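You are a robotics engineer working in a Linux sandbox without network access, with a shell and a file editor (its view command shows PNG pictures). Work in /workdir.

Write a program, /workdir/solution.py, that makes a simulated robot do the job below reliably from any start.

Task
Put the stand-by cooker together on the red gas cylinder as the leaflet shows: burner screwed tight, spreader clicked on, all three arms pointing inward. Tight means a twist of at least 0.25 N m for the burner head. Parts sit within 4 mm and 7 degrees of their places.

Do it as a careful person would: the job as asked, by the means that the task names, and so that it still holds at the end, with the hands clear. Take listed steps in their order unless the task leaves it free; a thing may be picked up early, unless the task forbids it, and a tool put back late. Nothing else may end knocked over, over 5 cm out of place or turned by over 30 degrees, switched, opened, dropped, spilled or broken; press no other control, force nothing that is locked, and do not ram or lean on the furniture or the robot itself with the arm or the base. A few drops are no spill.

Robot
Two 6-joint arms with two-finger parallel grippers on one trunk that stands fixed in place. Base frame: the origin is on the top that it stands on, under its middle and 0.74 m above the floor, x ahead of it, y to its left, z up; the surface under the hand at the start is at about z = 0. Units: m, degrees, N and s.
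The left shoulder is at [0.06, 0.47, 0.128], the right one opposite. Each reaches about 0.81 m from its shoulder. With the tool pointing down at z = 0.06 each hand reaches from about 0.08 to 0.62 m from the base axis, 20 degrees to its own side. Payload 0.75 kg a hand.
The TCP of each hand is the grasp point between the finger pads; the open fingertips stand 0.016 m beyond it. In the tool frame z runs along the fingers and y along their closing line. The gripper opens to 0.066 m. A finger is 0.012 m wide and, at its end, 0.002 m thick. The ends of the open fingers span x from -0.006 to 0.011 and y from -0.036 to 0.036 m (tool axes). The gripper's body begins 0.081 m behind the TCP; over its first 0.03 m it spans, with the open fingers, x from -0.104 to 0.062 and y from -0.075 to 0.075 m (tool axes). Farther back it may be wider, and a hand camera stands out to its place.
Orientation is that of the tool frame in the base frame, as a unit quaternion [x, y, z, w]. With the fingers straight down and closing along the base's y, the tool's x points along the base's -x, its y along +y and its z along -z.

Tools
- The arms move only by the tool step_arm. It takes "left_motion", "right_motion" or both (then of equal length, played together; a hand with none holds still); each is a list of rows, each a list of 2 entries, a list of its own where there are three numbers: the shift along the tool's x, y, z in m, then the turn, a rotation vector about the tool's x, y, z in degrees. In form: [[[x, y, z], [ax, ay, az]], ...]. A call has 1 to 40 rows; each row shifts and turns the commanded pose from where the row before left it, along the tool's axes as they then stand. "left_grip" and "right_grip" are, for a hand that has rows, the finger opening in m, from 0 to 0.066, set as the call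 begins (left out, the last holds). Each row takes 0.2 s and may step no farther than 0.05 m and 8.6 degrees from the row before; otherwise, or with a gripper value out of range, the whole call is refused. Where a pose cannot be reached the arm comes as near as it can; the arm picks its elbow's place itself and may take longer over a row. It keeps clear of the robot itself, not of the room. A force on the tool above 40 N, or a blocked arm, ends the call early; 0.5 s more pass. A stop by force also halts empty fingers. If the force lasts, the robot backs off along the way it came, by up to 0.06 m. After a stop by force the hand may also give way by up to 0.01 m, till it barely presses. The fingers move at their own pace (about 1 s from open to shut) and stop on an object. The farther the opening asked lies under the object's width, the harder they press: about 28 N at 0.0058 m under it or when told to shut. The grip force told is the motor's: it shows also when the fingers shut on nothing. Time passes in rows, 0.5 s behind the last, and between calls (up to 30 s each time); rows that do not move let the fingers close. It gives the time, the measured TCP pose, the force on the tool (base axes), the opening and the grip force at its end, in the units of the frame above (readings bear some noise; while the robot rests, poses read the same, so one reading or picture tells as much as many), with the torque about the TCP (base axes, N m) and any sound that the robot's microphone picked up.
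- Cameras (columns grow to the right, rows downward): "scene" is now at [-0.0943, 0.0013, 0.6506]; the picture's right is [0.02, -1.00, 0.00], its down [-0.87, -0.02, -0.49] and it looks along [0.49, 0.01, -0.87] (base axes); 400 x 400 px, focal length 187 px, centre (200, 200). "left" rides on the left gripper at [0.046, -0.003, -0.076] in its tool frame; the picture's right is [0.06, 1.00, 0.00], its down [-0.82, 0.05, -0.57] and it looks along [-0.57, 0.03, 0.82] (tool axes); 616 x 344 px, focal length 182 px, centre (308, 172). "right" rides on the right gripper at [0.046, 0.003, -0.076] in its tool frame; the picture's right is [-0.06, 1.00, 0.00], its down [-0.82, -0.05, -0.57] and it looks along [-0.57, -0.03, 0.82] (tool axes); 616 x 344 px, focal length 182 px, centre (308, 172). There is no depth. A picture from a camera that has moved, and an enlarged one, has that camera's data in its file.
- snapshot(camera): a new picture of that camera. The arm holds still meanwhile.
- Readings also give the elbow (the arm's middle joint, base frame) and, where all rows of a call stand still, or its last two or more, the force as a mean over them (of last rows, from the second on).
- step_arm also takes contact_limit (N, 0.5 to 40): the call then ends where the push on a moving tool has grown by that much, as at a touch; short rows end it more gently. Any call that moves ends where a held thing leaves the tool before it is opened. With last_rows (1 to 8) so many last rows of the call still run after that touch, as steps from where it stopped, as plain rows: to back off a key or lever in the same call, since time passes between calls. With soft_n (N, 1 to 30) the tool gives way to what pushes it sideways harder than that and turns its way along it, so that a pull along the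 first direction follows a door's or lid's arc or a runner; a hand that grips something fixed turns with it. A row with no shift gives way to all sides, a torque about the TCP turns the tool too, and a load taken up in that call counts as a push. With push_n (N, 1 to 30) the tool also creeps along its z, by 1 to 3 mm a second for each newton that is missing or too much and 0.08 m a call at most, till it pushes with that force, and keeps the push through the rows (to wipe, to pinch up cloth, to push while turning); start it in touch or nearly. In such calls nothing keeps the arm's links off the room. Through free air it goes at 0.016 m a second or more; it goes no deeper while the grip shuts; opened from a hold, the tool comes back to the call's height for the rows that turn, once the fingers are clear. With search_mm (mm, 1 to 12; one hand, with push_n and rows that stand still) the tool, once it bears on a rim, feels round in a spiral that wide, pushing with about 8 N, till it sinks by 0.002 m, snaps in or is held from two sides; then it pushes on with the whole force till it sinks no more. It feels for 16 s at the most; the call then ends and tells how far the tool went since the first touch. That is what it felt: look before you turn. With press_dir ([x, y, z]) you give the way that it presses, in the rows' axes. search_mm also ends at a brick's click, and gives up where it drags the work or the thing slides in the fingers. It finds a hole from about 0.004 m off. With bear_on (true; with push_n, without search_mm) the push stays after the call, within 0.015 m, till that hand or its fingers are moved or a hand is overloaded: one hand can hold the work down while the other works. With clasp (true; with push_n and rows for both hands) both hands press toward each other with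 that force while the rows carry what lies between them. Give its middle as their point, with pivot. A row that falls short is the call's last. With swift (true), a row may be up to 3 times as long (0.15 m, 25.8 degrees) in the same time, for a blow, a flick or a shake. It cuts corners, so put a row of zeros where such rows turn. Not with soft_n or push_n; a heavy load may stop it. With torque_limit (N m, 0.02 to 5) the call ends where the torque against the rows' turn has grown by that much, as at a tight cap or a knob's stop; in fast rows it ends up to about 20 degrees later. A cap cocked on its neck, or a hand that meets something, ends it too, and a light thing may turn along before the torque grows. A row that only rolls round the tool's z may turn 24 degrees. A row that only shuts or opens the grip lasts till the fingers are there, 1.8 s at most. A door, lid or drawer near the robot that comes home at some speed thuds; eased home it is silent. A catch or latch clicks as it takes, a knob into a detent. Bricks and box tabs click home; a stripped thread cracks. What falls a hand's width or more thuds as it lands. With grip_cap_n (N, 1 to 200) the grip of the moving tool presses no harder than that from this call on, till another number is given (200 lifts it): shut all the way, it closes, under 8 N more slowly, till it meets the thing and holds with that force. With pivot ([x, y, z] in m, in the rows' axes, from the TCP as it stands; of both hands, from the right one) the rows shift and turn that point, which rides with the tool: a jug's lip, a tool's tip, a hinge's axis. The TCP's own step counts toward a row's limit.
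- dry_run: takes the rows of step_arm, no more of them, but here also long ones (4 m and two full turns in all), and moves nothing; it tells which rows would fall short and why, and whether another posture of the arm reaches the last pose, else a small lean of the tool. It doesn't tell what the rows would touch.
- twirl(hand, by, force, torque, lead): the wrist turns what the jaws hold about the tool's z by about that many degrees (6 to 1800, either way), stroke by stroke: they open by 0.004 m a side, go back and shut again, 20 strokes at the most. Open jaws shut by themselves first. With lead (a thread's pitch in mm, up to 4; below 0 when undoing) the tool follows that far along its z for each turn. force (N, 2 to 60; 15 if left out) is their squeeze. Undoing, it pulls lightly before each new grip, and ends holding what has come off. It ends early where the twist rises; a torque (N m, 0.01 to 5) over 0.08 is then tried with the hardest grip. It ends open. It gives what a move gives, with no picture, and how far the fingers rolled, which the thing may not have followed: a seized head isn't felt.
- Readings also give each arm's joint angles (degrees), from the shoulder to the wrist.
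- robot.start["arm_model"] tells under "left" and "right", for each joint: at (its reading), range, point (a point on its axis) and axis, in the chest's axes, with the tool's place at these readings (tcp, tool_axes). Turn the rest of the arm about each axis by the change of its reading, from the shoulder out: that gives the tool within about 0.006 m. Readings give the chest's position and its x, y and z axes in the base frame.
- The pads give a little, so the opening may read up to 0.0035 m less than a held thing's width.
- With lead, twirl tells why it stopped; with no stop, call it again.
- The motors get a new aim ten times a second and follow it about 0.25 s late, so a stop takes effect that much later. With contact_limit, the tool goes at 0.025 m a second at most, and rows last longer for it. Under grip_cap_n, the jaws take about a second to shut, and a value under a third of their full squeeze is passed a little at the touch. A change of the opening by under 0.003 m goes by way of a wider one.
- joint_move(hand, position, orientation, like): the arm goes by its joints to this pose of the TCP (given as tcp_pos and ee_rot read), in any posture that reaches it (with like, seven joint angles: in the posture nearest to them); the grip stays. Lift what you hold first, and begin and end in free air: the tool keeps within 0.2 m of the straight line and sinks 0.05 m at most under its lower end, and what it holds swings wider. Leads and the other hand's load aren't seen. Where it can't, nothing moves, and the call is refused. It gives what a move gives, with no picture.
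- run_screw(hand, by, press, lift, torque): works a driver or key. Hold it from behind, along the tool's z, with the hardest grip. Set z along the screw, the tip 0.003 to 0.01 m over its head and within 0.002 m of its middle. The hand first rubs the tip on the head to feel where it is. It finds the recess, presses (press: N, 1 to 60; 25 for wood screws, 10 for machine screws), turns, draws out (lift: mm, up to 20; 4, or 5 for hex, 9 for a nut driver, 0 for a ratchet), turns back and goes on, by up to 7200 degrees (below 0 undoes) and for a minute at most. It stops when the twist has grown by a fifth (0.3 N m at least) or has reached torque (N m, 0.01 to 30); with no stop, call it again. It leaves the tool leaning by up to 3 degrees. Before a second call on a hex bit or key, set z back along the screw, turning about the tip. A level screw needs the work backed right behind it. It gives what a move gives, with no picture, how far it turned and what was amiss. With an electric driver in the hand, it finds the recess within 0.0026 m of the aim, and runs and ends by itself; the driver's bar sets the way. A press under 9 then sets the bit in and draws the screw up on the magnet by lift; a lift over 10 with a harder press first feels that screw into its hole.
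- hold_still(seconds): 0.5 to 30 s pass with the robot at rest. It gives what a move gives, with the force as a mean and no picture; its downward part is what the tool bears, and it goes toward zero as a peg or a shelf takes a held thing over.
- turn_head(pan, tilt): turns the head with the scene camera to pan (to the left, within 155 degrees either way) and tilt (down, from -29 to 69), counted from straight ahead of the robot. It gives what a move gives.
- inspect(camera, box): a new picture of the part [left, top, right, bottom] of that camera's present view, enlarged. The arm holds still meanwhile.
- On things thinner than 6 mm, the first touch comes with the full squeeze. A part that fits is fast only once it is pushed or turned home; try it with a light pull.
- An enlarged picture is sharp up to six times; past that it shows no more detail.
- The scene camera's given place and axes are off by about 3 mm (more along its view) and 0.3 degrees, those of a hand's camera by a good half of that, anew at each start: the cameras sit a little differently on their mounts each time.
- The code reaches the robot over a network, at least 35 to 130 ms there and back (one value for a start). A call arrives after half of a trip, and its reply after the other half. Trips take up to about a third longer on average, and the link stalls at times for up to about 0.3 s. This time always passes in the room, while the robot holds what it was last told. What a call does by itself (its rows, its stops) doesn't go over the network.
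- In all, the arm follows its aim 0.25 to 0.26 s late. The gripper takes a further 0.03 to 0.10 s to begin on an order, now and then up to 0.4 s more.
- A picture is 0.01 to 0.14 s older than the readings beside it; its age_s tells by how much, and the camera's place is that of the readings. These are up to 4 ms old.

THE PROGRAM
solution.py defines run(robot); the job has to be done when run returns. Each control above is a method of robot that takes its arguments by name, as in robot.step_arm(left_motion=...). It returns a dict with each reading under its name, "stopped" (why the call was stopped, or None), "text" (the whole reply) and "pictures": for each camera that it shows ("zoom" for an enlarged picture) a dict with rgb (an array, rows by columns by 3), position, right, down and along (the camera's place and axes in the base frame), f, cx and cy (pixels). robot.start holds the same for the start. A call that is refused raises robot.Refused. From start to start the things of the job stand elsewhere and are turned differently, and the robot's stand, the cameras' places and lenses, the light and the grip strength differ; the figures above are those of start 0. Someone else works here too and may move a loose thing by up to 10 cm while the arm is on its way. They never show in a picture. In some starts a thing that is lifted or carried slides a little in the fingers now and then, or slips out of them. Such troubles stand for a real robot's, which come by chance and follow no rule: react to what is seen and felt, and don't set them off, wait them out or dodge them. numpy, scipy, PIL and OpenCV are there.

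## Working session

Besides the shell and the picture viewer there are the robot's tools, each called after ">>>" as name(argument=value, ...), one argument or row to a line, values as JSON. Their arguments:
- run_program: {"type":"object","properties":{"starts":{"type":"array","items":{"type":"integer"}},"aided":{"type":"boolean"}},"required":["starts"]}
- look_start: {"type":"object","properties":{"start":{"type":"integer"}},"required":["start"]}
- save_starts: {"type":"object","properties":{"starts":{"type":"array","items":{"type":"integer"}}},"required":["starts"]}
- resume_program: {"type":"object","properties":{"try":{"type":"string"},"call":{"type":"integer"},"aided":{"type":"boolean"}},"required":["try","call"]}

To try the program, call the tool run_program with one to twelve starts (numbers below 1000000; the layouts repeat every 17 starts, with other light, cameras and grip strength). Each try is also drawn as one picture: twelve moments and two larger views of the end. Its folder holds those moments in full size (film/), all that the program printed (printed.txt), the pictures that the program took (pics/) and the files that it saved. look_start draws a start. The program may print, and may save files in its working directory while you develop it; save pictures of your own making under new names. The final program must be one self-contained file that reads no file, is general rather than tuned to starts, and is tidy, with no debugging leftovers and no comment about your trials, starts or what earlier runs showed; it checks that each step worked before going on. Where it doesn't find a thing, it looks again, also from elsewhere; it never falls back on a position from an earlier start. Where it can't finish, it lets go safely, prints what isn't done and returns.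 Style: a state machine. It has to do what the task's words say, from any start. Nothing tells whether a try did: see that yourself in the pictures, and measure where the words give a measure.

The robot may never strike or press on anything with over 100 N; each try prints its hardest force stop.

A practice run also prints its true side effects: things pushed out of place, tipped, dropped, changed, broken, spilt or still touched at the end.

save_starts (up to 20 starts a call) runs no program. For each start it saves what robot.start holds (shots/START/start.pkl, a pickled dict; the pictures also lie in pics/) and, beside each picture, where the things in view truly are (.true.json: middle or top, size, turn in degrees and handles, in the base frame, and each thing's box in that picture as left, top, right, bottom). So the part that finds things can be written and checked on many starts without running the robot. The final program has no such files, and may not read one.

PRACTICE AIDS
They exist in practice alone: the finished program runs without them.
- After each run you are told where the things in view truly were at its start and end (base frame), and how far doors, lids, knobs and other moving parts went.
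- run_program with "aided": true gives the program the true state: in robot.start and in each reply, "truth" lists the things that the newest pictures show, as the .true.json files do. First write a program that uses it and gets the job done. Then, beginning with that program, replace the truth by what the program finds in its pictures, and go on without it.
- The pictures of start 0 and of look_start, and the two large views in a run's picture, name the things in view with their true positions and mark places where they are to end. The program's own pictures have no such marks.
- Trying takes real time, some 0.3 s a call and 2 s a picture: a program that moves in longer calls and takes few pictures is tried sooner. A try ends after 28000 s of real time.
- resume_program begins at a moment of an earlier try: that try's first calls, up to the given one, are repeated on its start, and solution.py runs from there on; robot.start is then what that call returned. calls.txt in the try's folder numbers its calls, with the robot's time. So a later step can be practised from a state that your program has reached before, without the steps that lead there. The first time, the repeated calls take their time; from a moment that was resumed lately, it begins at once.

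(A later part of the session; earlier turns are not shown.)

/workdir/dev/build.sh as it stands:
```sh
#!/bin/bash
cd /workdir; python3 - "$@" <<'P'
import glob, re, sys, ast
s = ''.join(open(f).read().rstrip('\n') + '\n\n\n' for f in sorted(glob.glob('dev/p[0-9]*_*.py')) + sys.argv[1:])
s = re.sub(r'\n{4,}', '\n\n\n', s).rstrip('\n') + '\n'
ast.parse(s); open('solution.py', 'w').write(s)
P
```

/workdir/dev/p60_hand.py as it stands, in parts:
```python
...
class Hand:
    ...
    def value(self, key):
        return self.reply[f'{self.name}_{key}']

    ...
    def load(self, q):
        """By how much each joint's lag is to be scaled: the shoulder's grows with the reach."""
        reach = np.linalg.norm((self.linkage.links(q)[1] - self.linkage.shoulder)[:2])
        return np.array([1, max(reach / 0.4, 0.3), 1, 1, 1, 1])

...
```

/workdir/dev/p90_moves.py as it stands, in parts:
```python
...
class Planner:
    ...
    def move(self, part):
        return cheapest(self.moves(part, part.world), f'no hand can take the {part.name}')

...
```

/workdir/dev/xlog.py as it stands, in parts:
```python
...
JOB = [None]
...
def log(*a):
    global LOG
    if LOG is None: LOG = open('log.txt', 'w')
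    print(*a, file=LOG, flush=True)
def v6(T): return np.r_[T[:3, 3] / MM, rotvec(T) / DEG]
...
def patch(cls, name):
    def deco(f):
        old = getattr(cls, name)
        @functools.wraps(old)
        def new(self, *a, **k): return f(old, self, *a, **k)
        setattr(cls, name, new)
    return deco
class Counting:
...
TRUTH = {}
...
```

```bash
cd /workdir/dev; cat > xdrop.py <<'E'
# ======== dev only: lets parts fall on their way, to practise the recovery
import random
DROPS = {}
_first = random.choice(['wind shield', 'burner head', 'burner head', 'flame spreader', 'flame spreader'])
DROPS[_first] = 0
if _first == 'wind shield' or random.random() < 0.4: DROPS['flame spreader'] = 0
DROPS['pot support arm'] = random.choice([0, 1, 2])
ARMED = [None]
@patch(Job, 'carry')
def _(old, job):
    name = job.move.part.name
    if name in DROPS:
        if DROPS[name] == 0: ARMED[0] = random.uniform(0.1, 0.95); del DROPS[name]
        else: DROPS[name] -= 1
    return old(job)
@patch(Hand, 'play')
def _(old, h, aims, grip=None, **o):
    if ARMED[0] is None or len(aims) < 8 or not JOB[0].scene.held: return old(h, aims, grip, **o)
    n = max(1, int(ARMED[0] * (len(aims) - 3))); ARMED[0] = None
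    r = old(h, aims[:n], grip, **o)
    if r: return r
    log('!! DROP', JOB[0].move.part.name, v6(JOB[0].move.part.world))
    old(h, aims[n:n + 2], min(0.066, h.value('width') + 0.012)); old(h, [h.aim] * 2); old(h, [h.aim], 0)
    h.adrift = True
    return 'the held thing left the tool (practice)'
@patch(Job, 'choose')
def _(old, job):
    if job.trouble and not getattr(job.trouble, 'told', 0):
        try: job.trouble.told = 1
        except Exception: pass
        for t in LASTTRUTH.values(): log('  TRUTH', {k: np.round(v, 3).tolist() if k != 'name' else v for k, v in t.items() if k in ('name', 'centre', 'tilt', 'yaw')})
    return old(job)
LASTTRUTH = {}
_getattr = Counting.__getattr__
def _ga(self, n):
    f = _getattr(self, n)
    if n in ('start', 'Refused') or not callable(f): return f
    def g(**k):
        r = f(**k)
        if n == 'snapshot' and k.get('camera') == 'scene':
            LASTTRUTH.clear()
            for i, t in enumerate(r.get('truth', [])):
                if any(w in t['name'] for w in ('shield', 'head', 'spreader', 'support')): LASTTRUTH[i] = t
        return r
    return g
Counting.__getattr__ = _ga
E
python3 - <<'E'
import json,glob
f=glob.glob('/workdir/shots/2/pics/*scene*.true.json')[0]; d=json.load(open(f)); print(str(d)[:500])
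E
grep -n "def truth" -A12 t_reach.py | head -20; cd ..; dev/build.sh dev/xlog.py dev/xdrop.py
```

```text
{'time_s': 0.0, 'things': [{'name': 'small gas cylinder', 'centre': [0.306, 0.08, 0.089], 'size': [0.177, 0.177, 0.178], 'yaw': -99.0, 'tilt': 0, 'foot_top_z': [0.0, 0.178], 'box': [175, 166, 223, 224]}, {'name': 'wind shield', 'centre': [0.072, 0.161, 0.017], 'size': [0.112, 0.112, 0.033], 'yaw': -173.0, 'tilt': 0, 'foot_top_z': [0.0, 0.033], 'box': [146, 242, 180, 277]}, {'name': 'pot support arm', 'centre': [0.298, -0.114, 0.073], 'size': [0.047, 0.008, 0.115], 'yaw': -105.0, 'tilt': 1, 'foot
2:def truth(n):
3-    T={}
4-    for f in _g.glob(f'/workdir/shots/{n}/pics/*.true.json'):
5-        for t in json.load(open(f))['things']:
6-            T.setdefault(t['name'],{})[tuple(np.round(t['centre'][:2],2))]=t
7-    return {k:list(v.values()) for k,v in T.items()}
8-import glob as _g
9-def ok(q): return (q[...,2]>25)&(q[...,4]<123)&(q[...,4]>15)&(abs(q[...,5])<171)&(abs(q[...,3])<110)
10-if __name__=='__main__':
11-  for n in range(17):
12-    s=start(n); T=truth(n); K={h:Linkage(s['arm_model'][h],s['chest position']) for h in('left','right')}
13-    c=T['small gas cylinder'][0]; C=shift(*c['centre'][:2])@turn('z',c['yaw']+90)
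14-    ho=T['arm holder'][0]; H=shift(*ho['centre'][:2],0.015)@turn('z',ho['yaw']+180)@shift(-0.014)
```

```bash
cd /workdir; sed -i 's/^import random$/import random as _random; random = _random.SystemRandom()/' dev/xdrop.py; dev/build.sh dev/xlog.py dev/xdrop.py
```

```text
(no output)
```

>>> run_program(
  starts=[400,401,402,403,404,405,406,407,408,409,410,411],
  aided=true,
)

```text
start 400: the program ran to its end; ended at 2267 s after 908 calls; force stops 0; side effects: none; picture: runs/042_start400/film.png
truly, at the start (base frame, m): small gas cylinder middle [0.304, 0.026, 0.089], turned -98.0 degrees; wind shield middle [0.186, 0.259, 0.017], turned 3.0 degrees; pot support arm middle [0.343, -0.167, 0.073], turned -99.0 degrees; pot support arm middle [0.398, -0.175, 0.073], turned -99.0 degrees; pot support arm middle [0.452, -0.183, 0.073], turned -99.0 degrees; burner head middle [0.542, 0.217, 0.032], turned -15.0 degrees; flame spreader middle [0.355, 0.2, 0.014], turned 137.0 degrees; fresh quail egg middle [0.3, -0.305, 0.023], turned 139.0 degrees; arm holder middle [0.397, -0.179, 0.026], turned -99.0 degrees; fresh quail egg middle [0.25, -0.305, 0.023], turned 127.0 degrees; burner board middle [0.404, 0.225, 0.011], turned -97.0 degrees; fresh quail egg middle [0.3, -0.355, 0.023], turned -177.0 degrees; fresh quail egg middle [0.25, -0.355, 0.023], turned 49.0 degrees; pulp egg holder middle [0.275, -0.355, 0.007], turned -90.0 degrees; fresh quail egg middle [0.3, -0.405, 0.023], turned -147.0 degrees; fresh quail egg middle [0.25, -0.405, 0.023], turned 5.0 degrees
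truly, at the end (base frame, m): small gas cylinder middle [0.304, 0.026, 0.089], turned -98.0 degrees; wind shield middle [0.31, 0.03, 0.179], turned -92.0 degrees; pot support arm middle [0.343, -0.167, 0.073], turned -99.0 degrees; pot support arm middle [0.398, -0.175, 0.073], turned -99.0 degrees; pot support arm middle [0.452, -0.183, 0.073], turned -99.0 degrees; burner head middle [0.327, 0.05, 0.181], turned -85.0 degrees; flame spreader middle [0.355, 0.2, 0.014], turned 137.0 degrees; fresh quail egg middle [0.25, -0.405, 0.023], turned 5.0 degrees; fresh quail egg middle [0.3, -0.405, 0.023], turned -147.0 degrees; fresh quail egg middle [0.25, -0.355, 0.023], turned 49.0 degrees; fresh quail egg middle [0.3, -0.355, 0.023], turned -177.0 degrees; fresh quail egg middle [0.25, -0.305, 0.023], turned 127.0 degrees; pulp egg holder middle [0.275, -0.355, 0.007], turned -90.0 degrees; fresh quail egg middle [0.3, -0.305, 0.023], turned 139.0 degrees; egg rack base middle [0.34, -0.56, 0.016], turned -90.0 degrees; napkin middle [0.421, 0.406, 0.017], its own corners [[0.494, 0.496, 0.005], [0.332, 0.503, 0.005], [0.328, 0.308, 0.005], [0.52, 0.309, 0.031]], 43% lying open
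carry: the left hand was stopped: the held thing left the tool (practice)
survey: the cylinder is not where it was
survey: the cylinder is not where it was
survey: the cylinder is not where it was
survey: the cylinder is not where it was
survey: the cylinder is not where it was
survey: the cylinder is not where it was
survey: the cylinder is not where it was
survey: the cylinder is not where it was
survey: the cylinder is not where it was
survey: the cylinder is not where it was
Not done: burner head on the stud, burner head screwed tight, flame spreader clicked on, arm 1 in its socket, arm 2 in its socket, arm 3 in its socket, last look at the cooker

start 401: the program ran to its end; ended at 363 s after 171 calls; force stops 0; side effects: none; picture: runs/042_start401/film.png
truly, at the start (base frame, m): small gas cylinder middle [0.315, 0.174, 0.089], turned -98.0 degrees; wind shield middle [0.223, 0.402, 0.017], turned -100.0 degrees; pot support arm middle [0.287, -0.024, 0.073], turned -81.0 degrees; pot support arm middle [0.341, -0.015, 0.073], turned -81.0 degrees; pot support arm middle [0.395, -0.007, 0.073], turned -81.0 degrees; burner head middle [0.475, 0.12, 0.032], turned -13.0 degrees; arm holder middle [0.342, -0.02, 0.026], turned -81.0 degrees; burner board middle [0.43, 0.352, 0.011], turned -90.0 degrees; fresh quail egg middle [0.3, -0.155, 0.023], turned 139.0 degrees; fresh quail egg middle [0.25, -0.155, 0.023], turned 127.0 degrees; fresh quail egg middle [0.3, -0.205, 0.023], turned -177.0 degrees; fresh quail egg middle [0.25, -0.205, 0.023], turned 49.0 degrees; pulp egg holder middle [0.275, -0.205, 0.007], turned -90.0 degrees; fresh quail egg middle [0.3, -0.255, 0.023], turned -147.0 degrees; fresh quail egg middle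 [0.25, -0.255, 0.023], turned 5.0 degrees; napkin middle [0.421, 0.556, 0.017], its own corners [[0.494, 0.646, 0.005], [0.332, 0.653, 0.005], [0.328, 0.458, 0.005], [0.52, 0.459, 0.031]], 43% lying open
truly, at the end (base frame, m): small gas cylinder middle [0.315, 0.174, 0.089], turned -98.0 degrees; wind shield middle [0.316, 0.174, 0.175], turned 169.0 degrees; pot support arm middle [0.287, -0.024, 0.073], turned -81.0 degrees; pot support arm middle [0.341, -0.015, 0.073], turned -81.0 degrees; pot support arm middle [0.395, -0.007, 0.073], turned -81.0 degrees; burner head middle [0.422, 0.085, 0.022], turned -29.0 degrees; flame spreader middle [0.473, 0.206, 0.006], turned 104.0 degrees; egg rack base middle [0.34, -0.41, 0.016], turned -90.0 degrees; fresh quail egg middle [0.25, -0.255, 0.023], turned 5.0 degrees; fresh quail egg middle [0.3, -0.255, 0.023], turned -147.0 degrees; napkin middle [0.421, 0.556, 0.017], its own corners [[0.494, 0.646, 0.005], [0.332, 0.653, 0.005], [0.328, 0.458, 0.005], [0.52, 0.459, 0.031]], 43% lying open; fresh quail egg middle [0.25, -0.205, 0.023], turned 49.0 degrees; fresh quail egg middle [0.3, -0.205, 0.023], turned -177.0 degrees; burner board middle [0.43, 0.352, 0.011], turned -90.0 degrees; pulp egg holder middle [0.275, -0.205, 0.007], turned -90.0 degrees; fresh quail egg middle [0.25, -0.155, 0.023], turned 127.0 degrees
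pick: the burner head is not where it was
choose: no hand can take the burner head
choose: no hand can take the burner head
choose: no hand can take the burner head
choose: no hand can take the burner head
choose: no hand can take the burner head
choose: no hand can take the burner head
choose: no hand can take the burner head
choose: no hand can take the burner head
choose: no hand can take the burner head
choose: no hand can take the burner head
Not done: burner head on the stud, burner head screwed tight, flame spreader clicked on, arm 1 in its socket, arm 2 in its socket, arm 3 in its socket, last look at the cooker

start 402: the program ran to its end; ended at 403 s after 189 calls; force stops 0; side effects: none; picture: runs/042_start402/film.png
truly, at the start (base frame, m): small gas cylinder middle [0.299, 0.106, 0.089], turned -89.0 degrees; wind shield middle [0.187, 0.292, 0.017], turned -147.0 degrees; pot support arm middle [0.255, -0.118, 0.073], turned -92.0 degrees; pot support arm middle [0.31, -0.119, 0.073], turned -92.0 degrees; pot support arm middle [0.365, -0.121, 0.073], turned -92.0 degrees; burner head middle [0.451, -0.05, 0.032], turned 121.0 degrees; flame spreader middle [0.448, 0.128, 0.006], turned -14.0 degrees; arm holder middle [0.31, -0.124, 0.026], turned -92.0 degrees; burner board middle [0.43, 0.252, 0.011], turned -90.0 degrees; fresh quail egg middle [0.3, -0.255, 0.023], turned 139.0 degrees; fresh quail egg middle [0.25, -0.255, 0.023], turned 127.0 degrees; fresh quail egg middle [0.3, -0.305, 0.023], turned -177.0 degrees; fresh quail egg middle [0.25, -0.305, 0.023], turned 49.0 degrees; pulp egg holder middle [0.275, -0.305, 0.007], turned -90.0 degrees; fresh quail egg middle [0.3, -0.355, 0.023], turned -147.0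 degrees; fresh quail egg middle [0.25, -0.355, 0.023], turned 5.0 degrees
truly, at the end (base frame, m): small gas cylinder middle [0.299, 0.106, 0.089], turned -89.0 degrees; wind shield middle [0.298, 0.105, 0.175], turned 19.0 degrees; pot support arm middle [0.255, -0.118, 0.073], turned -92.0 degrees; pot support arm middle [0.31, -0.119, 0.073], turned -92.0 degrees; pot support arm middle [0.365, -0.121, 0.073], turned -92.0 degrees; burner head middle [0.308, -0.033, 0.026], turned -43.0 degrees; flame spreader middle [0.448, 0.128, 0.006], turned -14.0 degrees; fresh quail egg middle [0.25, -0.355, 0.023], turned 5.0 degrees; fresh quail egg middle [0.3, -0.355, 0.023], turned -147.0 degrees; fresh quail egg middle [0.25, -0.305, 0.023], turned 49.0 degrees; egg rack base middle [0.34, -0.51, 0.016], turned -90.0 degrees; fresh quail egg middle [0.3, -0.305, 0.023], turned -177.0 degrees; pulp egg holder middle [0.275, -0.305, 0.007], turned -90.0 degrees; fresh quail egg middle [0.25, -0.255, 0.023], turned 127.0 degrees; fresh quail egg middle [0.3, -0.255, 0.023], turned 139.0 degrees; napkin middle [0.421, 0.456, 0.017], its own corners [[0.494, 0.546, 0.005], [0.331, 0.554, 0.005], [0.328, 0.359, 0.005], [0.52, 0.359, 0.031]], 43% lying open
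carry: the left hand was stopped: the held thing left the tool (practice)
choose: no hand can take the burner head
choose: no hand can take the burner head
choose: no hand can take the burner head
choose: no hand can take the burner head
choose: no hand can take the burner head
choose: no hand can take the burner head
choose: no hand can take the burner head
choose: no hand can take the burner head
choose: no hand can take the burner head
choose: no hand can take the burner head
Not done: burner head on the stud, burner head screwed tight, flame spreader clicked on, arm 1 in its socket, arm 2 in its socket, arm 3 in its socket, last look at the cooker

start 403: the program ran to its end; ended at 2756 s after 978 calls; force stops 0; side effects: none; picture: runs/042_start403/film.png
truly, at the start (base frame, m): small gas cylinder middle [0.248, 0.035, 0.089], turned -103.0 degrees; wind shield middle [0.142, 0.235, 0.017], turned 13.0 degrees; pot support arm middle [0.207, -0.154, 0.073], turned -80.0 degrees; pot support arm middle [0.261, -0.145, 0.073], turned -80.0 degrees; pot support arm middle [0.315, -0.136, 0.073], turned -80.0 degrees; burner head middle [0.413, -0.122, 0.032], turned 138.0 degrees; flame spreader middle [0.381, 0.254, 0.012], turned 96.0 degrees; arm holder middle [0.262, -0.149, 0.026], turned -80.0 degrees; burner board middle [0.348, 0.21, 0.011], turned -98.0 degrees; fresh quail egg middle [0.25, -0.305, 0.023], turned 139.0 degrees; fresh quail egg middle [0.2, -0.305, 0.023], turned 127.0 degrees; stand-by cooker leaflet middle [0.586, 0.062, 0.133], turned -90.0 degrees; fresh quail egg middle [0.25, -0.355, 0.023], turned -177.0 degrees; fresh quail egg middle [0.2, -0.355, 0.023], turned 49.0 degrees; upper egg tier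 middle [0.395, -0.345, 0.01], turned -90.0 degrees; pulp egg holder middle [0.225, -0.355, 0.007], turned -90.0 degrees
truly, at the end (base frame, m): small gas cylinder middle [0.246, 0.035, 0.089], turned -105.0 degrees; wind shield middle [0.246, 0.034, 0.175], turned 110.0 degrees; pot support arm middle [0.299, 0.021, 0.185], turned -15.0 degrees; pot support arm middle [0.209, -0.004, 0.185], turned -135.0 degrees; pot support arm middle [0.301, -0.093, 0.019], turned -175.0 degrees; burner head middle [0.246, 0.035, 0.192], turned 81.0 degrees; flame spreader middle [0.246, 0.035, 0.223], turned 52.0 degrees; fresh quail egg middle [0.2, -0.405, 0.023], turned 5.0 degrees; fresh quail egg middle [0.25, -0.405, 0.023], turned -147.0 degrees; fresh quail egg middle [0.2, -0.355, 0.023], turned 49.0 degrees; fresh quail egg middle [0.25, -0.355, 0.023], turned -177.0 degrees; fresh quail egg middle [0.2, -0.305, 0.023], turned 127.0 degrees; pulp egg holder middle [0.225, -0.355, 0.007], turned -90.0 degrees; fresh quail egg middle [0.25, -0.305, 0.023], turned 139.0 degrees; egg rack base middle [0.29, -0.56, 0.016], turned -90.0 degrees; napkin middle [0.371, 0.406, 0.017], its own corners [[0.444, 0.496, 0.005], [0.282, 0.503, 0.005], [0.278, 0.308, 0.005], [0.47, 0.309, 0.031]], 43% lying open
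pick: the wind shield is not where it was
carry: the left hand was stopped: the held thing left the tool (practice)
carry: the right hand was stopped: the held thing left the tool (practice)
pick: the pot support arm is not where it was
choose: the pot support arm was not found
choose: the pot support arm was not found
choose: the pot support arm was not found
choose: the pot support arm was not found
choose: the pot support arm was not found
choose: the pot support arm was not found
choose: the pot support arm was not found
choose: the pot support arm was not found
pick: the pot support arm is not where it was
choose: the pot support arm was not found
Not done: arm 3 in its socket, last look at the cooker

start 404: the program ran to its end; ended at 2040 s after 861 calls; force stops 0; side effects: cs arm was dropped, not set down; cs burner was dropped, not set down; cs cap was dropped, not set down; picture: runs/042_start404/film.png
truly, at the start (base frame, m): small gas cylinder middle [0.342, 0.11, 0.089], turned -90.0 degrees; wind shield middle [0.127, 0.121, 0.017], turned -46.0 degrees; pot support arm middle [0.302, -0.09, 0.073], turned -83.0 degrees; pot support arm middle [0.357, -0.083, 0.073], turned -83.0 degrees; pot support arm middle [0.411, -0.076, 0.073], turned -83.0 degrees; burner head middle [0.482, 0.224, 0.032], turned -95.0 degrees; flame spreader middle [0.346, 0.309, 0.014], turned 13.0 degrees; arm holder middle [0.357, -0.087, 0.026], turned -83.0 degrees; fresh quail egg middle [0.3, -0.205, 0.023], turned 139.0 degrees; fresh quail egg middle [0.25, -0.205, 0.023], turned 127.0 degrees; burner board middle [0.408, 0.323, 0.011], turned -109.0 degrees; fresh quail egg middle [0.3, -0.255, 0.023], turned -177.0 degrees; fresh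 quail egg middle [0.25, -0.255, 0.023], turned 49.0 degrees; pulp egg holder middle [0.275, -0.255, 0.007], turned -90.0 degrees; fresh quail egg middle [0.3, -0.305, 0.023], turned -147.0 degrees; fresh quail egg middle [0.25, -0.305, 0.023], turned 5.0 degrees
truly, at the end (base frame, m): small gas cylinder middle [0.341, 0.11, 0.089], turned -91.0 degrees; wind shield middle [0.341, 0.11, 0.175], turned -105.0 degrees; pot support arm middle [0.207, 0.004, 0.004], turned -39.0 degrees; pot support arm middle [0.103, -0.082, 0.004], turned -63.0 degrees; pot support arm middle [0.313, 0.063, 0.185], turned -121.0 degrees; burner head middle [0.341, 0.11, 0.192], turned -129.0 degrees; flame spreader middle [0.341, 0.11, 0.223], turned -178.0 degrees; fresh quail egg middle [0.25, -0.305, 0.023], turned 5.0 degrees; egg rack base middle [0.34, -0.46, 0.016], turned -90.0 degrees; fresh quail egg middle [0.3, -0.305, 0.023], turned -147.0 degrees; fresh quail egg middle [0.25, -0.255, 0.023], turned 49.0 degrees; fresh quail egg middle [0.3, -0.255, 0.023], turned -177.0 degrees; napkin middle [0.421, 0.506, 0.017], its own corners [[0.494, 0.596, 0.005], [0.332, 0.603, 0.005], [0.328, 0.408, 0.005], [0.52, 0.409, 0.031]], 43% lying open; pulp egg holder middle [0.275, -0.255, 0.007], turned -90.0 degrees; fresh quail egg middle [0.25, -0.205, 0.023], turned 127.0 degrees; burner board middle [0.405, 0.324, 0.011], turned -108.0 degrees
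carry: the left hand was stopped: the held thing left the tool (practice)
carry: the left hand was stopped: the held thing left the tool (practice)
lay: the flame spreader has to be taken anew
lift: the holder came up with the arm
carry: the right hand was stopped: the held thing left the tool (practice)
choose: the pot support arm was not found
mate: the pot support arm would not go in
carry: the cylinder is not where it was
carry: the cylinder is not where it was
carry: the cylinder is not where it was
carry: the cylinder is not where it was
carry: the cylinder is not where it was
carry: the cylinder is not where it was
carry: the cylinder is not where it was
carry: the cylinder is not where it was
carry: the cylinder is not where it was
carry: the cylinder is not where it was
Not done: arm 2 in its socket, arm 3 in its socket, last look at the cooker

start 405: the program ran to its end; ended at 1445 s after 701 calls; force stops 1, the hardest at 42 N; side effects: none; picture: runs/042_start405/film.png
truly, at the start (base frame, m): small gas cylinder middle [0.313, 0.033, 0.089], turned -78.0 degrees; wind shield middle [0.092, 0.25, 0.017], turned 168.0 degrees; pot support arm middle [0.255, -0.169, 0.073], turned -94.0 degrees; pot support arm middle [0.31, -0.173, 0.073], turned -94.0 degrees; pot support arm middle [0.365, -0.177, 0.073], turned -94.0 degrees; burner head middle [0.147, 0.062, 0.032], turned -46.0 degrees; flame spreader middle [0.364, 0.256, 0.014], turned 102.0 degrees; arm holder middle [0.31, -0.177, 0.026], turned -94.0 degrees; fresh quail egg middle [0.25, -0.305, 0.023], turned 139.0 degrees; fresh quail egg middle [0.2, -0.305, 0.023], turned 127.0 degrees; fresh quail egg middle [0.25, -0.355, 0.023], turned -177.0 degrees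; upper egg tier middle [0.395, -0.345, 0.01], turned -90.0 degrees; fresh quail egg middle [0.2, -0.355, 0.023], turned 49.0 degrees; stand-by cooker leaflet middle [0.593, -0.03, 0.133], turned -89.0 degrees; pulp egg holder middle [0.225, -0.355, 0.007], turned -90.0 degrees; burner board middle [0.381, 0.219, 0.011], turned -82.0 degrees
truly, at the end (base frame, m): small gas cylinder middle [0.311, 0.035, 0.089], turned -79.0 degrees; wind shield middle [0.312, 0.034, 0.175], turned 67.0 degrees; pot support arm middle [0.365, 0.045, 0.185], turned 11.0 degrees; pot support arm middle [0.292, -0.126, 0.037], turned 170.0 degrees; pot support arm middle [0.276, 0.076, 0.185], turned 131.0 degrees; burner head middle [0.311, 0.035, 0.192], turned -167.0 degrees; flame spreader middle [0.311, 0.035, 0.223], turned 151.0 degrees; fresh quail egg middle [0.2, -0.405, 0.023], turned 5.0 degrees; fresh quail egg middle [0.25, -0.405, 0.023], turned -147.0 degrees; fresh quail egg middle [0.2, -0.355, 0.023], turned 49.0 degrees; fresh quail egg middle [0.25, -0.355, 0.023], turned -177.0 degrees; fresh quail egg middle [0.2, -0.305, 0.023], turned 127.0 degrees; pulp egg holder middle [0.225, -0.355, 0.007], turned -90.0 degrees; egg rack base middle [0.29, -0.56, 0.016], turned -90.0 degrees; fresh quail egg middle [0.25, -0.305, 0.023], turned 139.0 degrees; napkin middle [0.371, 0.406, 0.017], its own corners [[0.444, 0.496, 0.005], [0.282, 0.503, 0.005], [0.278, 0.308, 0.005], [0.47, 0.309, 0.031]], 43% lying open
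carry: the left hand was stopped: the held thing left the tool (practice)
carry: the right hand was stopped: the held thing left the tool (practice)
pick: the right hand was stopped: stopped in row 5 (right hand): the force on the tool passed its limit at 42 N (the readings are from after the stop); the commanded pose is now the measured one
choose: no hand can take the pot support arm
choose: no hand can take the pot support arm
choose: no hand can take the pot support arm
choose: no hand can take the pot support arm
choose: no hand can take the pot support arm
choose: no hand can take the pot support arm
choose: no hand can take the pot support arm
choose: no hand can take the pot support arm
choose: no hand can take the pot support arm
Not done: arm 3 in its socket, last look at the cooker

start 406: the program ran to its end; ended at 1347 s after 599 calls; force stops 0; side effects: none; picture: runs/042_start406/film.png
truly, at the start (base frame, m): small gas cylinder middle [0.227, 0.068, 0.089], turned -91.0 degrees; wind shield middle [0.102, 0.261, 0.017], turned -86.0 degrees; pot support arm middle [0.122, -0.119, 0.073], turned -89.0 degrees; pot support arm middle [0.177, -0.118, 0.073], turned -89.0 degrees; pot support arm middle [0.232, -0.117, 0.073], turned -89.0 degrees; burner head middle [0.375, 0.171, 0.032], turned 52.0 degrees; flame spreader middle [0.277, 0.245, 0.014], turned 105.0 degrees; burner board middle [0.344, 0.231, 0.011], turned -87.0 degrees; arm holder middle [0.177, -0.122, 0.026], turned -89.0 degrees; stand-by cooker leaflet middle [0.537, 0.095, 0.133], turned -90.0 degrees; fresh quail egg middle [0.2, -0.255, 0.023], turned 139.0 degrees; fresh quail egg middle [0.15, -0.255, 0.023], turned 127.0 degrees; fresh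 quail egg middle [0.2, -0.305, 0.023], turned -177.0 degrees; upper egg tier middle [0.345, -0.295, 0.01], turned -90.0 degrees; fresh quail egg middle [0.15, -0.305, 0.023], turned 49.0 degrees; pulp egg holder middle [0.175, -0.305, 0.007], turned -90.0 degrees
truly, at the end (base frame, m): small gas cylinder middle [0.226, 0.068, 0.089], turned -91.0 degrees; wind shield middle [0.225, 0.067, 0.175], turned 5.0 degrees; pot support arm middle [0.198, 0.022, 0.185], turned -121.0 degrees; pot support arm middle [0.28, 0.067, 0.185], turned -1.0 degrees; pot support arm middle [0.148, -0.071, 0.004], turned 74.0 degrees; burner head middle [0.226, 0.068, 0.192], turned 107.0 degrees; flame spreader middle [0.226, 0.068, 0.223], turned 63.0 degrees; fresh quail egg middle [0.2, -0.355, 0.023], turned -147.0 degrees; egg rack base middle [0.24, -0.51, 0.016], turned -90.0 degrees; fresh quail egg middle [0.15, -0.355, 0.023], turned 5.0 degrees; napkin middle [0.321, 0.456, 0.017], its own corners [[0.394, 0.546, 0.005], [0.232, 0.553, 0.005], [0.228, 0.358, 0.005], [0.42, 0.359, 0.031]], 43% lying open; fresh quail egg middle [0.2, -0.305, 0.023], turned -177.0 degrees; fresh quail egg middle [0.15, -0.305, 0.023], turned 49.0 degrees; washing tray middle [0.323, 0.555, 0.02], turned -90.0 degrees; pulp egg holder middle [0.175, -0.305, 0.007], turned -90.0 degrees; fresh quail egg middle [0.2, -0.255, 0.023], turned 139.0 degrees
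pick: the wind shield is not where it was
carry: the left hand was stopped: the held thing left the tool (practice)
lay: the burner head has to be taken anew
carry: the right hand was stopped: the held thing left the tool (practice)
choose: no hand can take the pot support arm
choose: no hand can take the pot support arm
choose: no hand can take the pot support arm
choose: no hand can take the pot support arm
choose: no hand can take the pot support arm
choose: no hand can take the pot support arm
choose: no hand can take the pot support arm
choose: no hand can take the pot support arm
choose: no hand can take the pot support arm
choose: no hand can take the pot support arm
choose: no hand can take the pot support arm
Not done: arm 3 in its socket, last look at the cooker

start 407: the program ran to its end; ended at 1358 s after 618 calls; force stops 0; side effects: none; picture: runs/042_start407/film.png
truly, at the start (base frame, m): small gas cylinder middle [0.271, 0.018, 0.089], turned -90.0 degrees; wind shield middle [0.148, 0.206, 0.017], turned 168.0 degrees; pot support arm middle [0.289, -0.179, 0.073], turned -98.0 degrees; pot support arm middle [0.343, -0.187, 0.073], turned -98.0 degrees; pot support arm middle [0.397, -0.195, 0.073], turned -98.0 degrees; burner head middle [0.478, -0.028, 0.032], turned 42.0 degrees; flame spreader middle [0.423, 0.207, 0.014], turned -121.0 degrees; arm holder middle [0.342, -0.191, 0.026], turned -98.0 degrees; fresh quail egg middle [0.3, -0.305, 0.023], turned 139.0 degrees; fresh quail egg middle [0.25, -0.305, 0.023], turned 127.0 degrees; fresh quail egg middle [0.3, -0.355, 0.023], turned -177.0 degrees; fresh quail egg middle [0.25, -0.355, 0.023], turned 49.0 degrees; pulp egg holder middle [0.275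, -0.355, 0.007], turned -90.0 degrees; burner board middle [0.436, 0.191, 0.011], turned -103.0 degrees; fresh quail egg middle [0.3, -0.405, 0.023], turned -147.0 degrees; fresh quail egg middle [0.25, -0.405, 0.023], turned 5.0 degrees
truly, at the end (base frame, m): small gas cylinder middle [0.271, 0.018, 0.089], turned -90.0 degrees; wind shield middle [0.272, 0.018, 0.175], turned 47.0 degrees; pot support arm middle [0.325, 0.019, 0.185], turned 0.0 degrees; pot support arm middle [0.244, 0.065, 0.185], turned 120.0 degrees; pot support arm middle [0.244, -0.029, 0.185], turned -120.0 degrees; burner head middle [0.271, 0.018, 0.192], turned -37.0 degrees; flame spreader middle [0.271, 0.018, 0.223], turned -141.0 degrees; fresh quail egg middle [0.25, -0.405, 0.023], turned 5.0 degrees; fresh quail egg middle [0.3, -0.405, 0.023], turned -147.0 degrees; fresh quail egg middle [0.25, -0.355, 0.023], turned 49.0 degrees; fresh quail egg middle [0.3, -0.355, 0.023], turned -177.0 degrees; fresh quail egg middle [0.25, -0.305, 0.023], turned 127.0 degrees; pulp egg holder middle [0.275, -0.355, 0.007], turned -90.0 degrees; fresh quail egg middle [0.3, -0.305, 0.023], turned 139.0 degrees; egg rack base middle [0.34, -0.56, 0.016], turned -90.0 degrees; napkin middle [0.421, 0.406, 0.017], its own corners [[0.494, 0.496, 0.005], [0.331, 0.504, 0.005], [0.328, 0.309, 0.005], [0.52, 0.309, 0.031]], 43% lying open
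carry: the right hand was stopped: the held thing left the tool (practice)
pick: the burner head is not where it was
carry: the right hand was stopped: the held thing left the tool (practice)
lay: the pot support arm has to be taken anew
The cooker is put together.

start 408: the program ran to its end; ended at 1383 s after 635 calls; force stops 0; side effects: cs cap was dropped, not set down; cs arm was dropped, not set down; picture: runs/042_start408/film.png
truly, at the start (base frame, m): small gas cylinder middle [0.315, 0.045, 0.089], turned -86.0 degrees; wind shield middle [0.12, 0.14, 0.017], turned 137.0 degrees; pot support arm middle [0.213, -0.155, 0.073], turned -86.0 degrees; pot support arm middle [0.268, -0.151, 0.073], turned -86.0 degrees; pot support arm middle [0.323, -0.147, 0.073], turned -86.0 degrees; burner head middle [0.489, 0.112, 0.032], turned -152.0 degrees; flame spreader middle [0.387, 0.247, 0.014], turned 72.0 degrees; arm holder middle [0.268, -0.155, 0.026], turned -86.0 degrees; burner board middle [0.428, 0.225, 0.011], turned -84.0 degrees; fresh quail egg middle [0.25, -0.305, 0.023], turned 127.0 degrees; fresh quail egg middle [0.3, -0.305, 0.023], turned 139.0 degrees; fresh quail egg middle [0.25, -0.355, 0.023], turned 49.0 degrees; fresh quail egg middle [0.3, -0.355, 0.023], turned -177.0 degrees; pulp egg holder middle [0.275, -0.355, 0.007], turned -90.0 degrees; napkin middle [0.421, 0.406, 0.017], its own corners [[0.494, 0.496, 0.005], [0.332, 0.503, 0.005], [0.328, 0.308, 0.005], [0.52, 0.309, 0.031]], 43% lying open; fresh quail egg middle [0.25, -0.405, 0.023], turned 5.0 degrees
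truly, at the end (base frame, m): small gas cylinder middle [0.313, 0.045, 0.089], turned -88.0 degrees; wind shield middle [0.313, 0.046, 0.175], turned 42.0 degrees; pot support arm middle [0.367, 0.047, 0.185], turned 2.0 degrees; pot support arm middle [0.284, 0.091, 0.185], turned 122.0 degrees; pot support arm middle [0.288, -0.003, 0.185], turned -118.0 degrees; burner head middle [0.313, 0.045, 0.192], turned -154.0 degrees; flame spreader middle [0.313, 0.045, 0.223], turned 0.0 degrees; fresh quail egg middle [0.25, -0.405, 0.023], turned 5.0 degrees; fresh quail egg middle [0.25, -0.355, 0.023], turned 49.0 degrees; fresh quail egg middle [0.3, -0.405, 0.023], turned -147.0 degrees; fresh quail egg middle [0.3, -0.355, 0.023], turned -177.0 degrees; fresh quail egg middle [0.25, -0.305, 0.023], turned 127.0 degrees; pulp egg holder middle [0.275, -0.355, 0.007], turned -90.0 degrees; fresh quail egg middle [0.3, -0.305, 0.023], turned 139.0 degrees; egg rack base middle [0.34, -0.56, 0.016], turned -90.0 degrees; napkin middle [0.421, 0.406, 0.017], its own corners [[0.494, 0.496, 0.005], [0.332, 0.503, 0.005], [0.328, 0.308, 0.005], [0.52, 0.309, 0.031]], 43% lying open
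pick: the burner head is not where it was
lay: the burner head has to be taken anew
carry: the left hand was stopped: the held thing left the tool (practice)
carry: the right hand was stopped: the held thing left the tool (practice)
pick: the pot support arm is not where it was
lay: the pot support arm has to be taken anew
The cooker is put together.

start 409: the program ran to its end; ended at 1256 s after 551 calls; force stops 0; side effects: none; picture: runs/042_start409/film.png
truly, at the start (base frame, m): small gas cylinder middle [0.351, 0.148, 0.089], turned 178.0 degrees; wind shield middle [0.106, 0.267, 0.017], turned -3.0 degrees; pot support arm middle [0.156, -0.04, 0.073], turned -124.0 degrees; pot support arm middle [0.202, -0.07, 0.073], turned -124.0 degrees; pot support arm middle [0.248, -0.101, 0.073], turned -124.0 degrees; burner head middle [0.1, 0.154, 0.032], turned 76.0 degrees; flame spreader middle [0.334, 0.359, 0.01], turned -150.0 degrees; egg rack base middle [0.29, -0.46, 0.016], turned -90.0 degrees; burner board middle [0.371, 0.301, 0.011], turned -91.0 degrees; fresh quail egg middle [0.25, -0.305, 0.023], turned -147.0 degrees; fresh quail egg middle [0.2, -0.305, 0.023], turned 5.0 degrees; fresh quail egg middle [0.25, -0.255, 0.023], turned -177.0 degrees; stand-by cooker leaflet middle [0.601, 0.213, 0.133], turned -93.0 degrees; napkin middle [0.371, 0.506, 0.017], its own corners [[0.444, 0.596, 0.005], [0.282, 0.603, 0.005], [0.278, 0.408, 0.005], [0.47, 0.409, 0.031]], 43% lying open; fresh quail egg middle [0.2, -0.255, 0.023], turned 49.0 degrees; boiling rack leaflet middle [0.609, -0.46, 0.133], turned -90.0 degrees
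truly, at the end (base frame, m): small gas cylinder middle [0.35, 0.148, 0.089], turned 178.0 degrees; wind shield middle [0.351, 0.147, 0.175], turned -176.0 degrees; pot support arm middle [0.156, -0.04, 0.073], turned -124.0 degrees; pot support arm middle [0.202, -0.07, 0.073], turned -124.0 degrees; pot support arm middle [0.248, -0.101, 0.073], turned -124.0 degrees; burner head middle [0.35, 0.148, 0.192], turned 82.0 degrees; flame spreader middle [0.36, 0.185, 0.208], turned -33.0 degrees; egg rack base middle [0.29, -0.46, 0.016], turned -90.0 degrees; fresh quail egg middle [0.2, -0.305, 0.023], turned 5.0 degrees; fresh quail egg middle [0.25, -0.305, 0.023], turned -147.0 degrees; napkin middle [0.371, 0.509, 0.017], its own corners [[0.444, 0.598, 0.005], [0.281, 0.606, 0.005], [0.278, 0.411, 0.005], [0.47, 0.411, 0.031]], 43% lying open; fresh quail egg middle [0.2, -0.255, 0.023], turned 49.0 degrees; fresh quail egg middle [0.25, -0.255, 0.023], turned -177.0 degrees; pulp egg holder middle [0.225, -0.255, 0.007], turned -90.0 degrees; washing tray middle [0.373, 0.608, 0.02], turned -90.0 degrees; fresh quail egg middle [0.2, -0.205, 0.023], turned 127.0 degrees
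carry: the left hand was stopped: the held thing left the tool (practice)
choose: the flame spreader was not found
choose: the flame spreader was not found
choose: the flame spreader was not found
choose: the flame spreader was not found
choose: the flame spreader was not found
choose: the flame spreader was not found
choose: the flame spreader was not found
choose: the flame spreader was not found
choose: the flame spreader was not found
choose: the flame spreader was not found
Not done: flame spreader clicked on, arm 1 in its socket, arm 2 in its socket, arm 3 in its socket, last look at the cooker

start 410: the program ran to its end; ended at 1610 s after 755 calls; force stops 0; side effects: none; picture: runs/042_start410/film.png
truly, at the start (base frame, m): small gas cylinder middle [0.306, 0.08, 0.089], turned -99.0 degrees; wind shield middle [0.072, 0.161, 0.017], turned -173.0 degrees; pot support arm middle [0.298, -0.114, 0.073], turned -105.0 degrees; pot support arm middle [0.351, -0.128, 0.073], turned -105.0 degrees; pot support arm middle [0.404, -0.142, 0.073], turned -105.0 degrees; burner head middle [0.456, 0.311, 0.024], turned -7.0 degrees; flame spreader middle [0.248, 0.279, 0.006], turned 154.0 degrees; arm holder middle [0.35, -0.132, 0.026], turned -105.0 degrees; fresh quail egg middle [0.25, -0.255, 0.023], turned 139.0 degrees; fresh quail egg middle [0.2, -0.255, 0.023], turned 127.0 degrees; fresh quail egg middle [0.25, -0.305, 0.023], turned -177.0 degrees; fresh quail egg middle [0.2, -0.305, 0.023], turned 49.0 degrees; pulp egg holder middle [0.225, -0.305, 0.007], turned -90.0 degrees; burner board middle [0.397, 0.249, 0.011], turned -90.0 degrees; upper egg tier middle [0.395, -0.295, 0.01], turned -90.0 degrees; fresh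 quail egg middle [0.25, -0.355, 0.023], turned -147.0 degrees
truly, at the end (base frame, m): small gas cylinder middle [0.378, 0.018, 0.089], turned -101.0 degrees; wind shield middle [0.379, 0.018, 0.174], turned -173.0 degrees; pot support arm middle [0.432, 0.008, 0.185], turned -11.0 degrees; pot support arm middle [0.343, -0.023, 0.185], turned -131.0 degrees; pot support arm middle [0.361, 0.069, 0.185], turned 109.0 degrees; burner head middle [0.378, 0.018, 0.192], turned -155.0 degrees; flame spreader middle [0.378, 0.018, 0.223], turned -178.0 degrees; fresh quail egg middle [0.2, -0.355, 0.023], turned 5.0 degrees; fresh quail egg middle [0.25, -0.355, 0.023], turned -147.0 degrees; egg rack base middle [0.29, -0.51, 0.016], turned -90.0 degrees; fresh quail egg middle [0.2, -0.305, 0.023], turned 49.0 degrees; fresh quail egg middle [0.25, -0.305, 0.023], turned -177.0 degrees; napkin middle [0.371, 0.458, 0.017], its own corners [[0.444, 0.549, 0.005], [0.281, 0.556, 0.005], [0.278, 0.361, 0.005], [0.472, 0.362, 0.031]], 43% lying open; pulp egg holder middle [0.225, -0.305, 0.007], turned -90.0 degrees; fresh quail egg middle [0.2, -0.255, 0.023], turned 127.0 degrees; fresh quail egg middle [0.25, -0.255, 0.023], turned 139.0 degrees
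calibrate: the right hand could not be calibrated
carry: the left hand was stopped: the held thing left the tool (practice)
carry: the right hand was stopped: the held thing left the tool (practice)
lay: the pot support arm has to be taken anew
lift: the pot support arm is no longer held
lower: the pot support arm has gone down beside its place
The cooker is put together.

start 411: the program ran to its end; ended at 1500 s after 690 calls; force stops 0; side effects: cs arm was dropped, not set down; cs burner was dropped, not set down; picture: runs/042_start411/film.png
truly, at the start (base frame, m): small gas cylinder middle [0.327, 0.007, 0.089], turned -90.0 degrees; wind shield middle [0.226, 0.198, 0.017], turned 177.0 degrees; pot support arm middle [0.224, -0.15, 0.073], turned -101.0 degrees; pot support arm middle [0.278, -0.16, 0.073], turned -101.0 degrees; pot support arm middle [0.332, -0.171, 0.073], turned -101.0 degrees; burner head middle [0.49, 0.219, 0.024], turned -25.0 degrees; flame spreader middle [0.388, 0.166, 0.014], turned -98.0 degrees; burner board middle [0.428, 0.16, 0.011], turned -98.0 degrees; arm holder middle [0.277, -0.165, 0.026], turned -101.0 degrees; fresh quail egg middle [0.3, -0.355, 0.023], turned 139.0 degrees; fresh quail egg middle [0.25, -0.355, 0.023], turned 127.0 degrees; napkin middle [0.421, 0.357, 0.017], its own corners [[0.494, 0.447, 0.005], [0.331, 0.455, 0.005], [0.328, 0.26, 0.005], [0.521, 0.261, 0.032]], 43% lying open; fresh quail egg middle [0.3, -0.405, 0.023], turned -177.0 degrees; fresh quail egg middle [0.25, -0.405, 0.023], turned 49.0 degrees; pulp egg holder middle [0.275, -0.405, 0.007], turned -90.0 degrees; fresh quail egg middle [0.3, -0.455, 0.023], turned -147.0 degrees
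truly, at the end (base frame, m): small gas cylinder middle [0.327, 0.007, 0.089], turned -90.0 degrees; wind shield middle [0.327, 0.008, 0.175], turned 93.0 degrees; pot support arm middle [0.381, 0.008, 0.185], turned 0.0 degrees; pot support arm middle [0.301, -0.04, 0.185], turned -120.0 degrees; pot support arm middle [0.345, -0.183, 0.04], turned 93.0 degrees; burner head middle [0.327, 0.007, 0.192], turned 165.0 degrees; flame spreader middle [0.327, 0.007, 0.223], turned -7.0 degrees; fresh quail egg middle [0.25, -0.455, 0.023], turned 5.0 degrees; fresh quail egg middle [0.25, -0.405, 0.023], turned 49.0 degrees; fresh quail egg middle [0.3, -0.455, 0.023], turned -147.0 degrees; fresh quail egg middle [0.3, -0.405, 0.023], turned -177.0 degrees; fresh quail egg middle [0.25, -0.355, 0.023], turned 127.0 degrees; fresh quail egg middle [0.3, -0.355, 0.023], turned 139.0 degrees; pulp egg holder middle [0.275, -0.405, 0.007], turned -90.0 degrees; egg rack base middle [0.34, -0.61, 0.016], turned -90.0 degrees; washing tray middle [0.422, 0.458, 0.02], turned -90.0 degrees
carry: the left hand was stopped: the held thing left the tool (practice)
carry: the right hand was stopped: the held thing left the tool (practice)
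pick: the left hand is held up
choose: no hand can take the pot support arm
choose: no hand can take the pot support arm
choose: no hand can take the pot support arm
choose: no hand can take the pot support arm
choose: no hand can take the pot support arm
choose: no hand can take the pot support arm
choose: no hand can take the pot support arm
choose: no hand can take the pot support arm
choose: no hand can take the pot support arm
choose: no hand can take the pot support arm
Not done: arm 3 in its socket, last look at the cooker
```

```bash
cd /workdir; dev/build.sh; wc -l solution.py; grep -c -E 'DROPS|xlog|pickle' solution.py; cp solution.py dev/old/clean_after041.py; for f in runs/042_*/log.txt; do echo "$(echo $f | cut -d/ -f2) $(grep '^END' $f | grep -o 'real=.*')"; awk '/^!! DROP/{print "   " $0; w=1} /TRUTH/{if(w&&!/.tilt.: 0, /&&!/0.073\]|0.185\]|0.175\]|0.192\]|0.223\]/)print "   " $0} /^== (pick|search)/{w=0}' $f | cut -c1-150 | uniq | head -9; done
```

```text
2261 solution.py
0
042_start400 real=5912 calls=908
   !! DROP burner head [333.2  31.2 215.8  -2.6  -3.6 -58.7]
042_start401 real=1241 calls=171
042_start402 real=1325 calls=189
   !! DROP burner head [385.2   3.1 164.9   0.3   3.3 -38.8]
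     TRUTH {'name': 'burner head', 'centre': [0.308, -0.033, 0.026], 'yaw': -43.0, 'tilt': 90}
     TRUTH {'name': 'flame spreader', 'centre': [0.448, 0.128, 0.006], 'yaw': -14.0, 'tilt': 0}
     TRUTH {'name': 'burner head', 'centre': [0.308, -0.033, 0.026], 'yaw': -43.0, 'tilt': 90}
     TRUTH {'name': 'flame spreader', 'centre': [0.448, 0.128, 0.006], 'yaw': -14.0, 'tilt': 0}
     TRUTH {'name': 'burner head', 'centre': [0.308, -0.033, 0.026], 'yaw': -43.0, 'tilt': 90}
     TRUTH {'name': 'flame spreader', 'centre': [0.448, 0.128, 0.006], 'yaw': -14.0, 'tilt': 0}
     TRUTH {'name': 'burner head', 'centre': [0.308, -0.033, 0.026], 'yaw': -43.0, 'tilt': 90}
     TRUTH {'name': 'flame spreader', 'centre': [0.448, 0.128, 0.006], 'yaw': -14.0, 'tilt': 0}
042_start403 real=5890 calls=978
   !! DROP flame spreader [ 382.5  244.2   73.   -16.8  -13.9 -112.3]
     TRUTH {'name': 'flame spreader', 'centre': [0.385, 0.228, 0.014], 'yaw': 86.0, 'tilt': 0}
   !! DROP pot support arm [ 297.6 -123.7   96.9   -1.3    2.2   90.1]
     TRUTH {'name': 'pot support arm', 'centre': [0.301, -0.094, 0.019], 'yaw': -175.0, 'tilt': 105}
042_start404 real=5059 calls=861
   !! DROP burner head [437.  182.4 199.9   0.7  -3.3 -38.5]
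     TRUTH {'name': 'burner head', 'centre': [0.459, 0.194, 0.022], 'yaw': -117.0, 'tilt': 65}
     TRUTH {'name': 'flame spreader', 'centre': [0.346, 0.309, 0.014], 'yaw': 13.0, 'tilt': 0}
   !! DROP flame spreader [383.  193.1 209.2  -5.1  -4.3  56.3]
     TRUTH {'name': 'flame spreader', 'centre': [0.522, 0.31, 0.006], 'yaw': -125.0, 'tilt': 180}
   !! DROP pot support arm [308.6  12.8 155.7  -2.5   3.1  67.3]
     TRUTH {'name': 'pot support arm', 'centre': [0.207, 0.004, 0.004], 'yaw': -39.0, 'tilt': 90}
042_start405 real=3893 calls=701
   !! DROP burner head [150.7  36.2  66.4  -2.9   4.7  -8.9]
     TRUTH {'name': 'burner head', 'centre': [0.107, 0.058, 0.022], 'yaw': -31.0, 'tilt': 65}
     TRUTH {'name': 'flame spreader', 'centre': [0.364, 0.256, 0.014], 'yaw': 102.0, 'tilt': 0}
   !! DROP pot support arm [293.5 -53.6 173.2  -0.1   0.3  72.4]
     TRUTH {'name': 'pot support arm', 'centre': [0.291, -0.126, 0.037], 'yaw': 172.0, 'tilt': 90}
042_start406 real=3868 calls=599
   !! DROP burner head [ 367.8  138.8   98.8    4.8   -6.1 -152. ]
     TRUTH {'name': 'burner head', 'centre': [0.415, 0.071, 0.031], 'yaw': 58.0, 'tilt': 163}
     TRUTH {'name': 'flame spreader', 'centre': [0.277, 0.245, 0.014], 'yaw': 105.0, 'tilt': 0}
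   !! DROP pot support arm [223.  -91.6  89.5   3.8  -1.6  86.2]
     TRUTH {'name': 'pot support arm', 'centre': [0.22, -0.053, 0.065], 'yaw': -98.0, 'tilt': 22}
042_start407 real=3496 calls=618
   !! DROP burner head [472.9 -28.1  66.1  -0.3  -0.2  50.6]
     TRUTH {'name': 'burner head', 'centre': [0.469, -0.024, 0.032], 'yaw': 45.0, 'tilt': 0}
     TRUTH {'name': 'flame spreader', 'centre': [0.423, 0.207, 0.014], 'yaw': -121.0, 'tilt': 0}
   !! DROP pot support arm [326.7 -72.2 157.1   6.6  18.9 159.2]
     TRUTH {'name': 'pot support arm', 'centre': [0.526, -0.055, 0.004], 'yaw': -167.0, 'tilt': 90}
042_start408 real=3697 calls=635
   !! DROP flame spreader [364.2 113.9 221.5   1.6  -3.3  90.7]
     TRUTH {'name': 'flame spreader', 'centre': [0.46, 0.163, 0.006], 'yaw': -61.0, 'tilt': 0}
   !! DROP pot support arm [373.7 -60.  197.  -29.3 -16.   -0.6]
     TRUTH {'name': 'pot support arm', 'centre': [0.445, 0.025, 0.004], 'yaw': -15.0, 'tilt': 90}
042_start409 real=2814 calls=551
   !! DROP flame spreader [ 352.   163.4  255.5   -5.5   -5.5 -137.8]
     TRUTH {'name': 'flame spreader', 'centre': [0.36, 0.185, 0.208], 'yaw': -33.0, 'tilt': 58}
042_start410 real=3968 calls=755
   !! DROP burner head [427.3  81.5 194.8 -16.   15.3   1.8]
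     TRUTH {'name': 'burner head', 'centre': [0.427, 0.121, 0.022], 'yaw': 31.0, 'tilt': 66}
     TRUTH {'name': 'flame spreader', 'centre': [0.248, 0.279, 0.006], 'yaw': 154.0, 'tilt': 0}
   !! DROP pot support arm [336.  -43.1 179.7   1.7  -0.7  51.5]
     TRUTH {'name': 'wind shield', 'centre': [0.379, 0.018, 0.174], 'yaw': -173.0, 'tilt': 0}
     TRUTH {'name': 'pot support arm', 'centre': [0.442, -0.143, 0.004], 'yaw': 5.0, 'tilt': 90}
042_start411 real=4063 calls=690
   !! DROP burner head [374.5  83.  199.8 -21.7  44.3 -60. ]
     TRUTH {'name': 'burner head', 'centre': [0.499, -0.002, 0.022], 'yaw': 171.0, 'tilt': 65}
     TRUTH {'name': 'flame spreader', 'centre': [0.386, 0.167, 0.014], 'yaw': -98.0, 'tilt': 0}
   !! DROP pot support arm [368.7 -10.8 277.   -3.8  -7.5 -54.1]
     TRUTH {'name': 'pot support arm', 'centre': [0.347, -0.181, 0.04], 'yaw': 97.0, 'tilt': 90}
```

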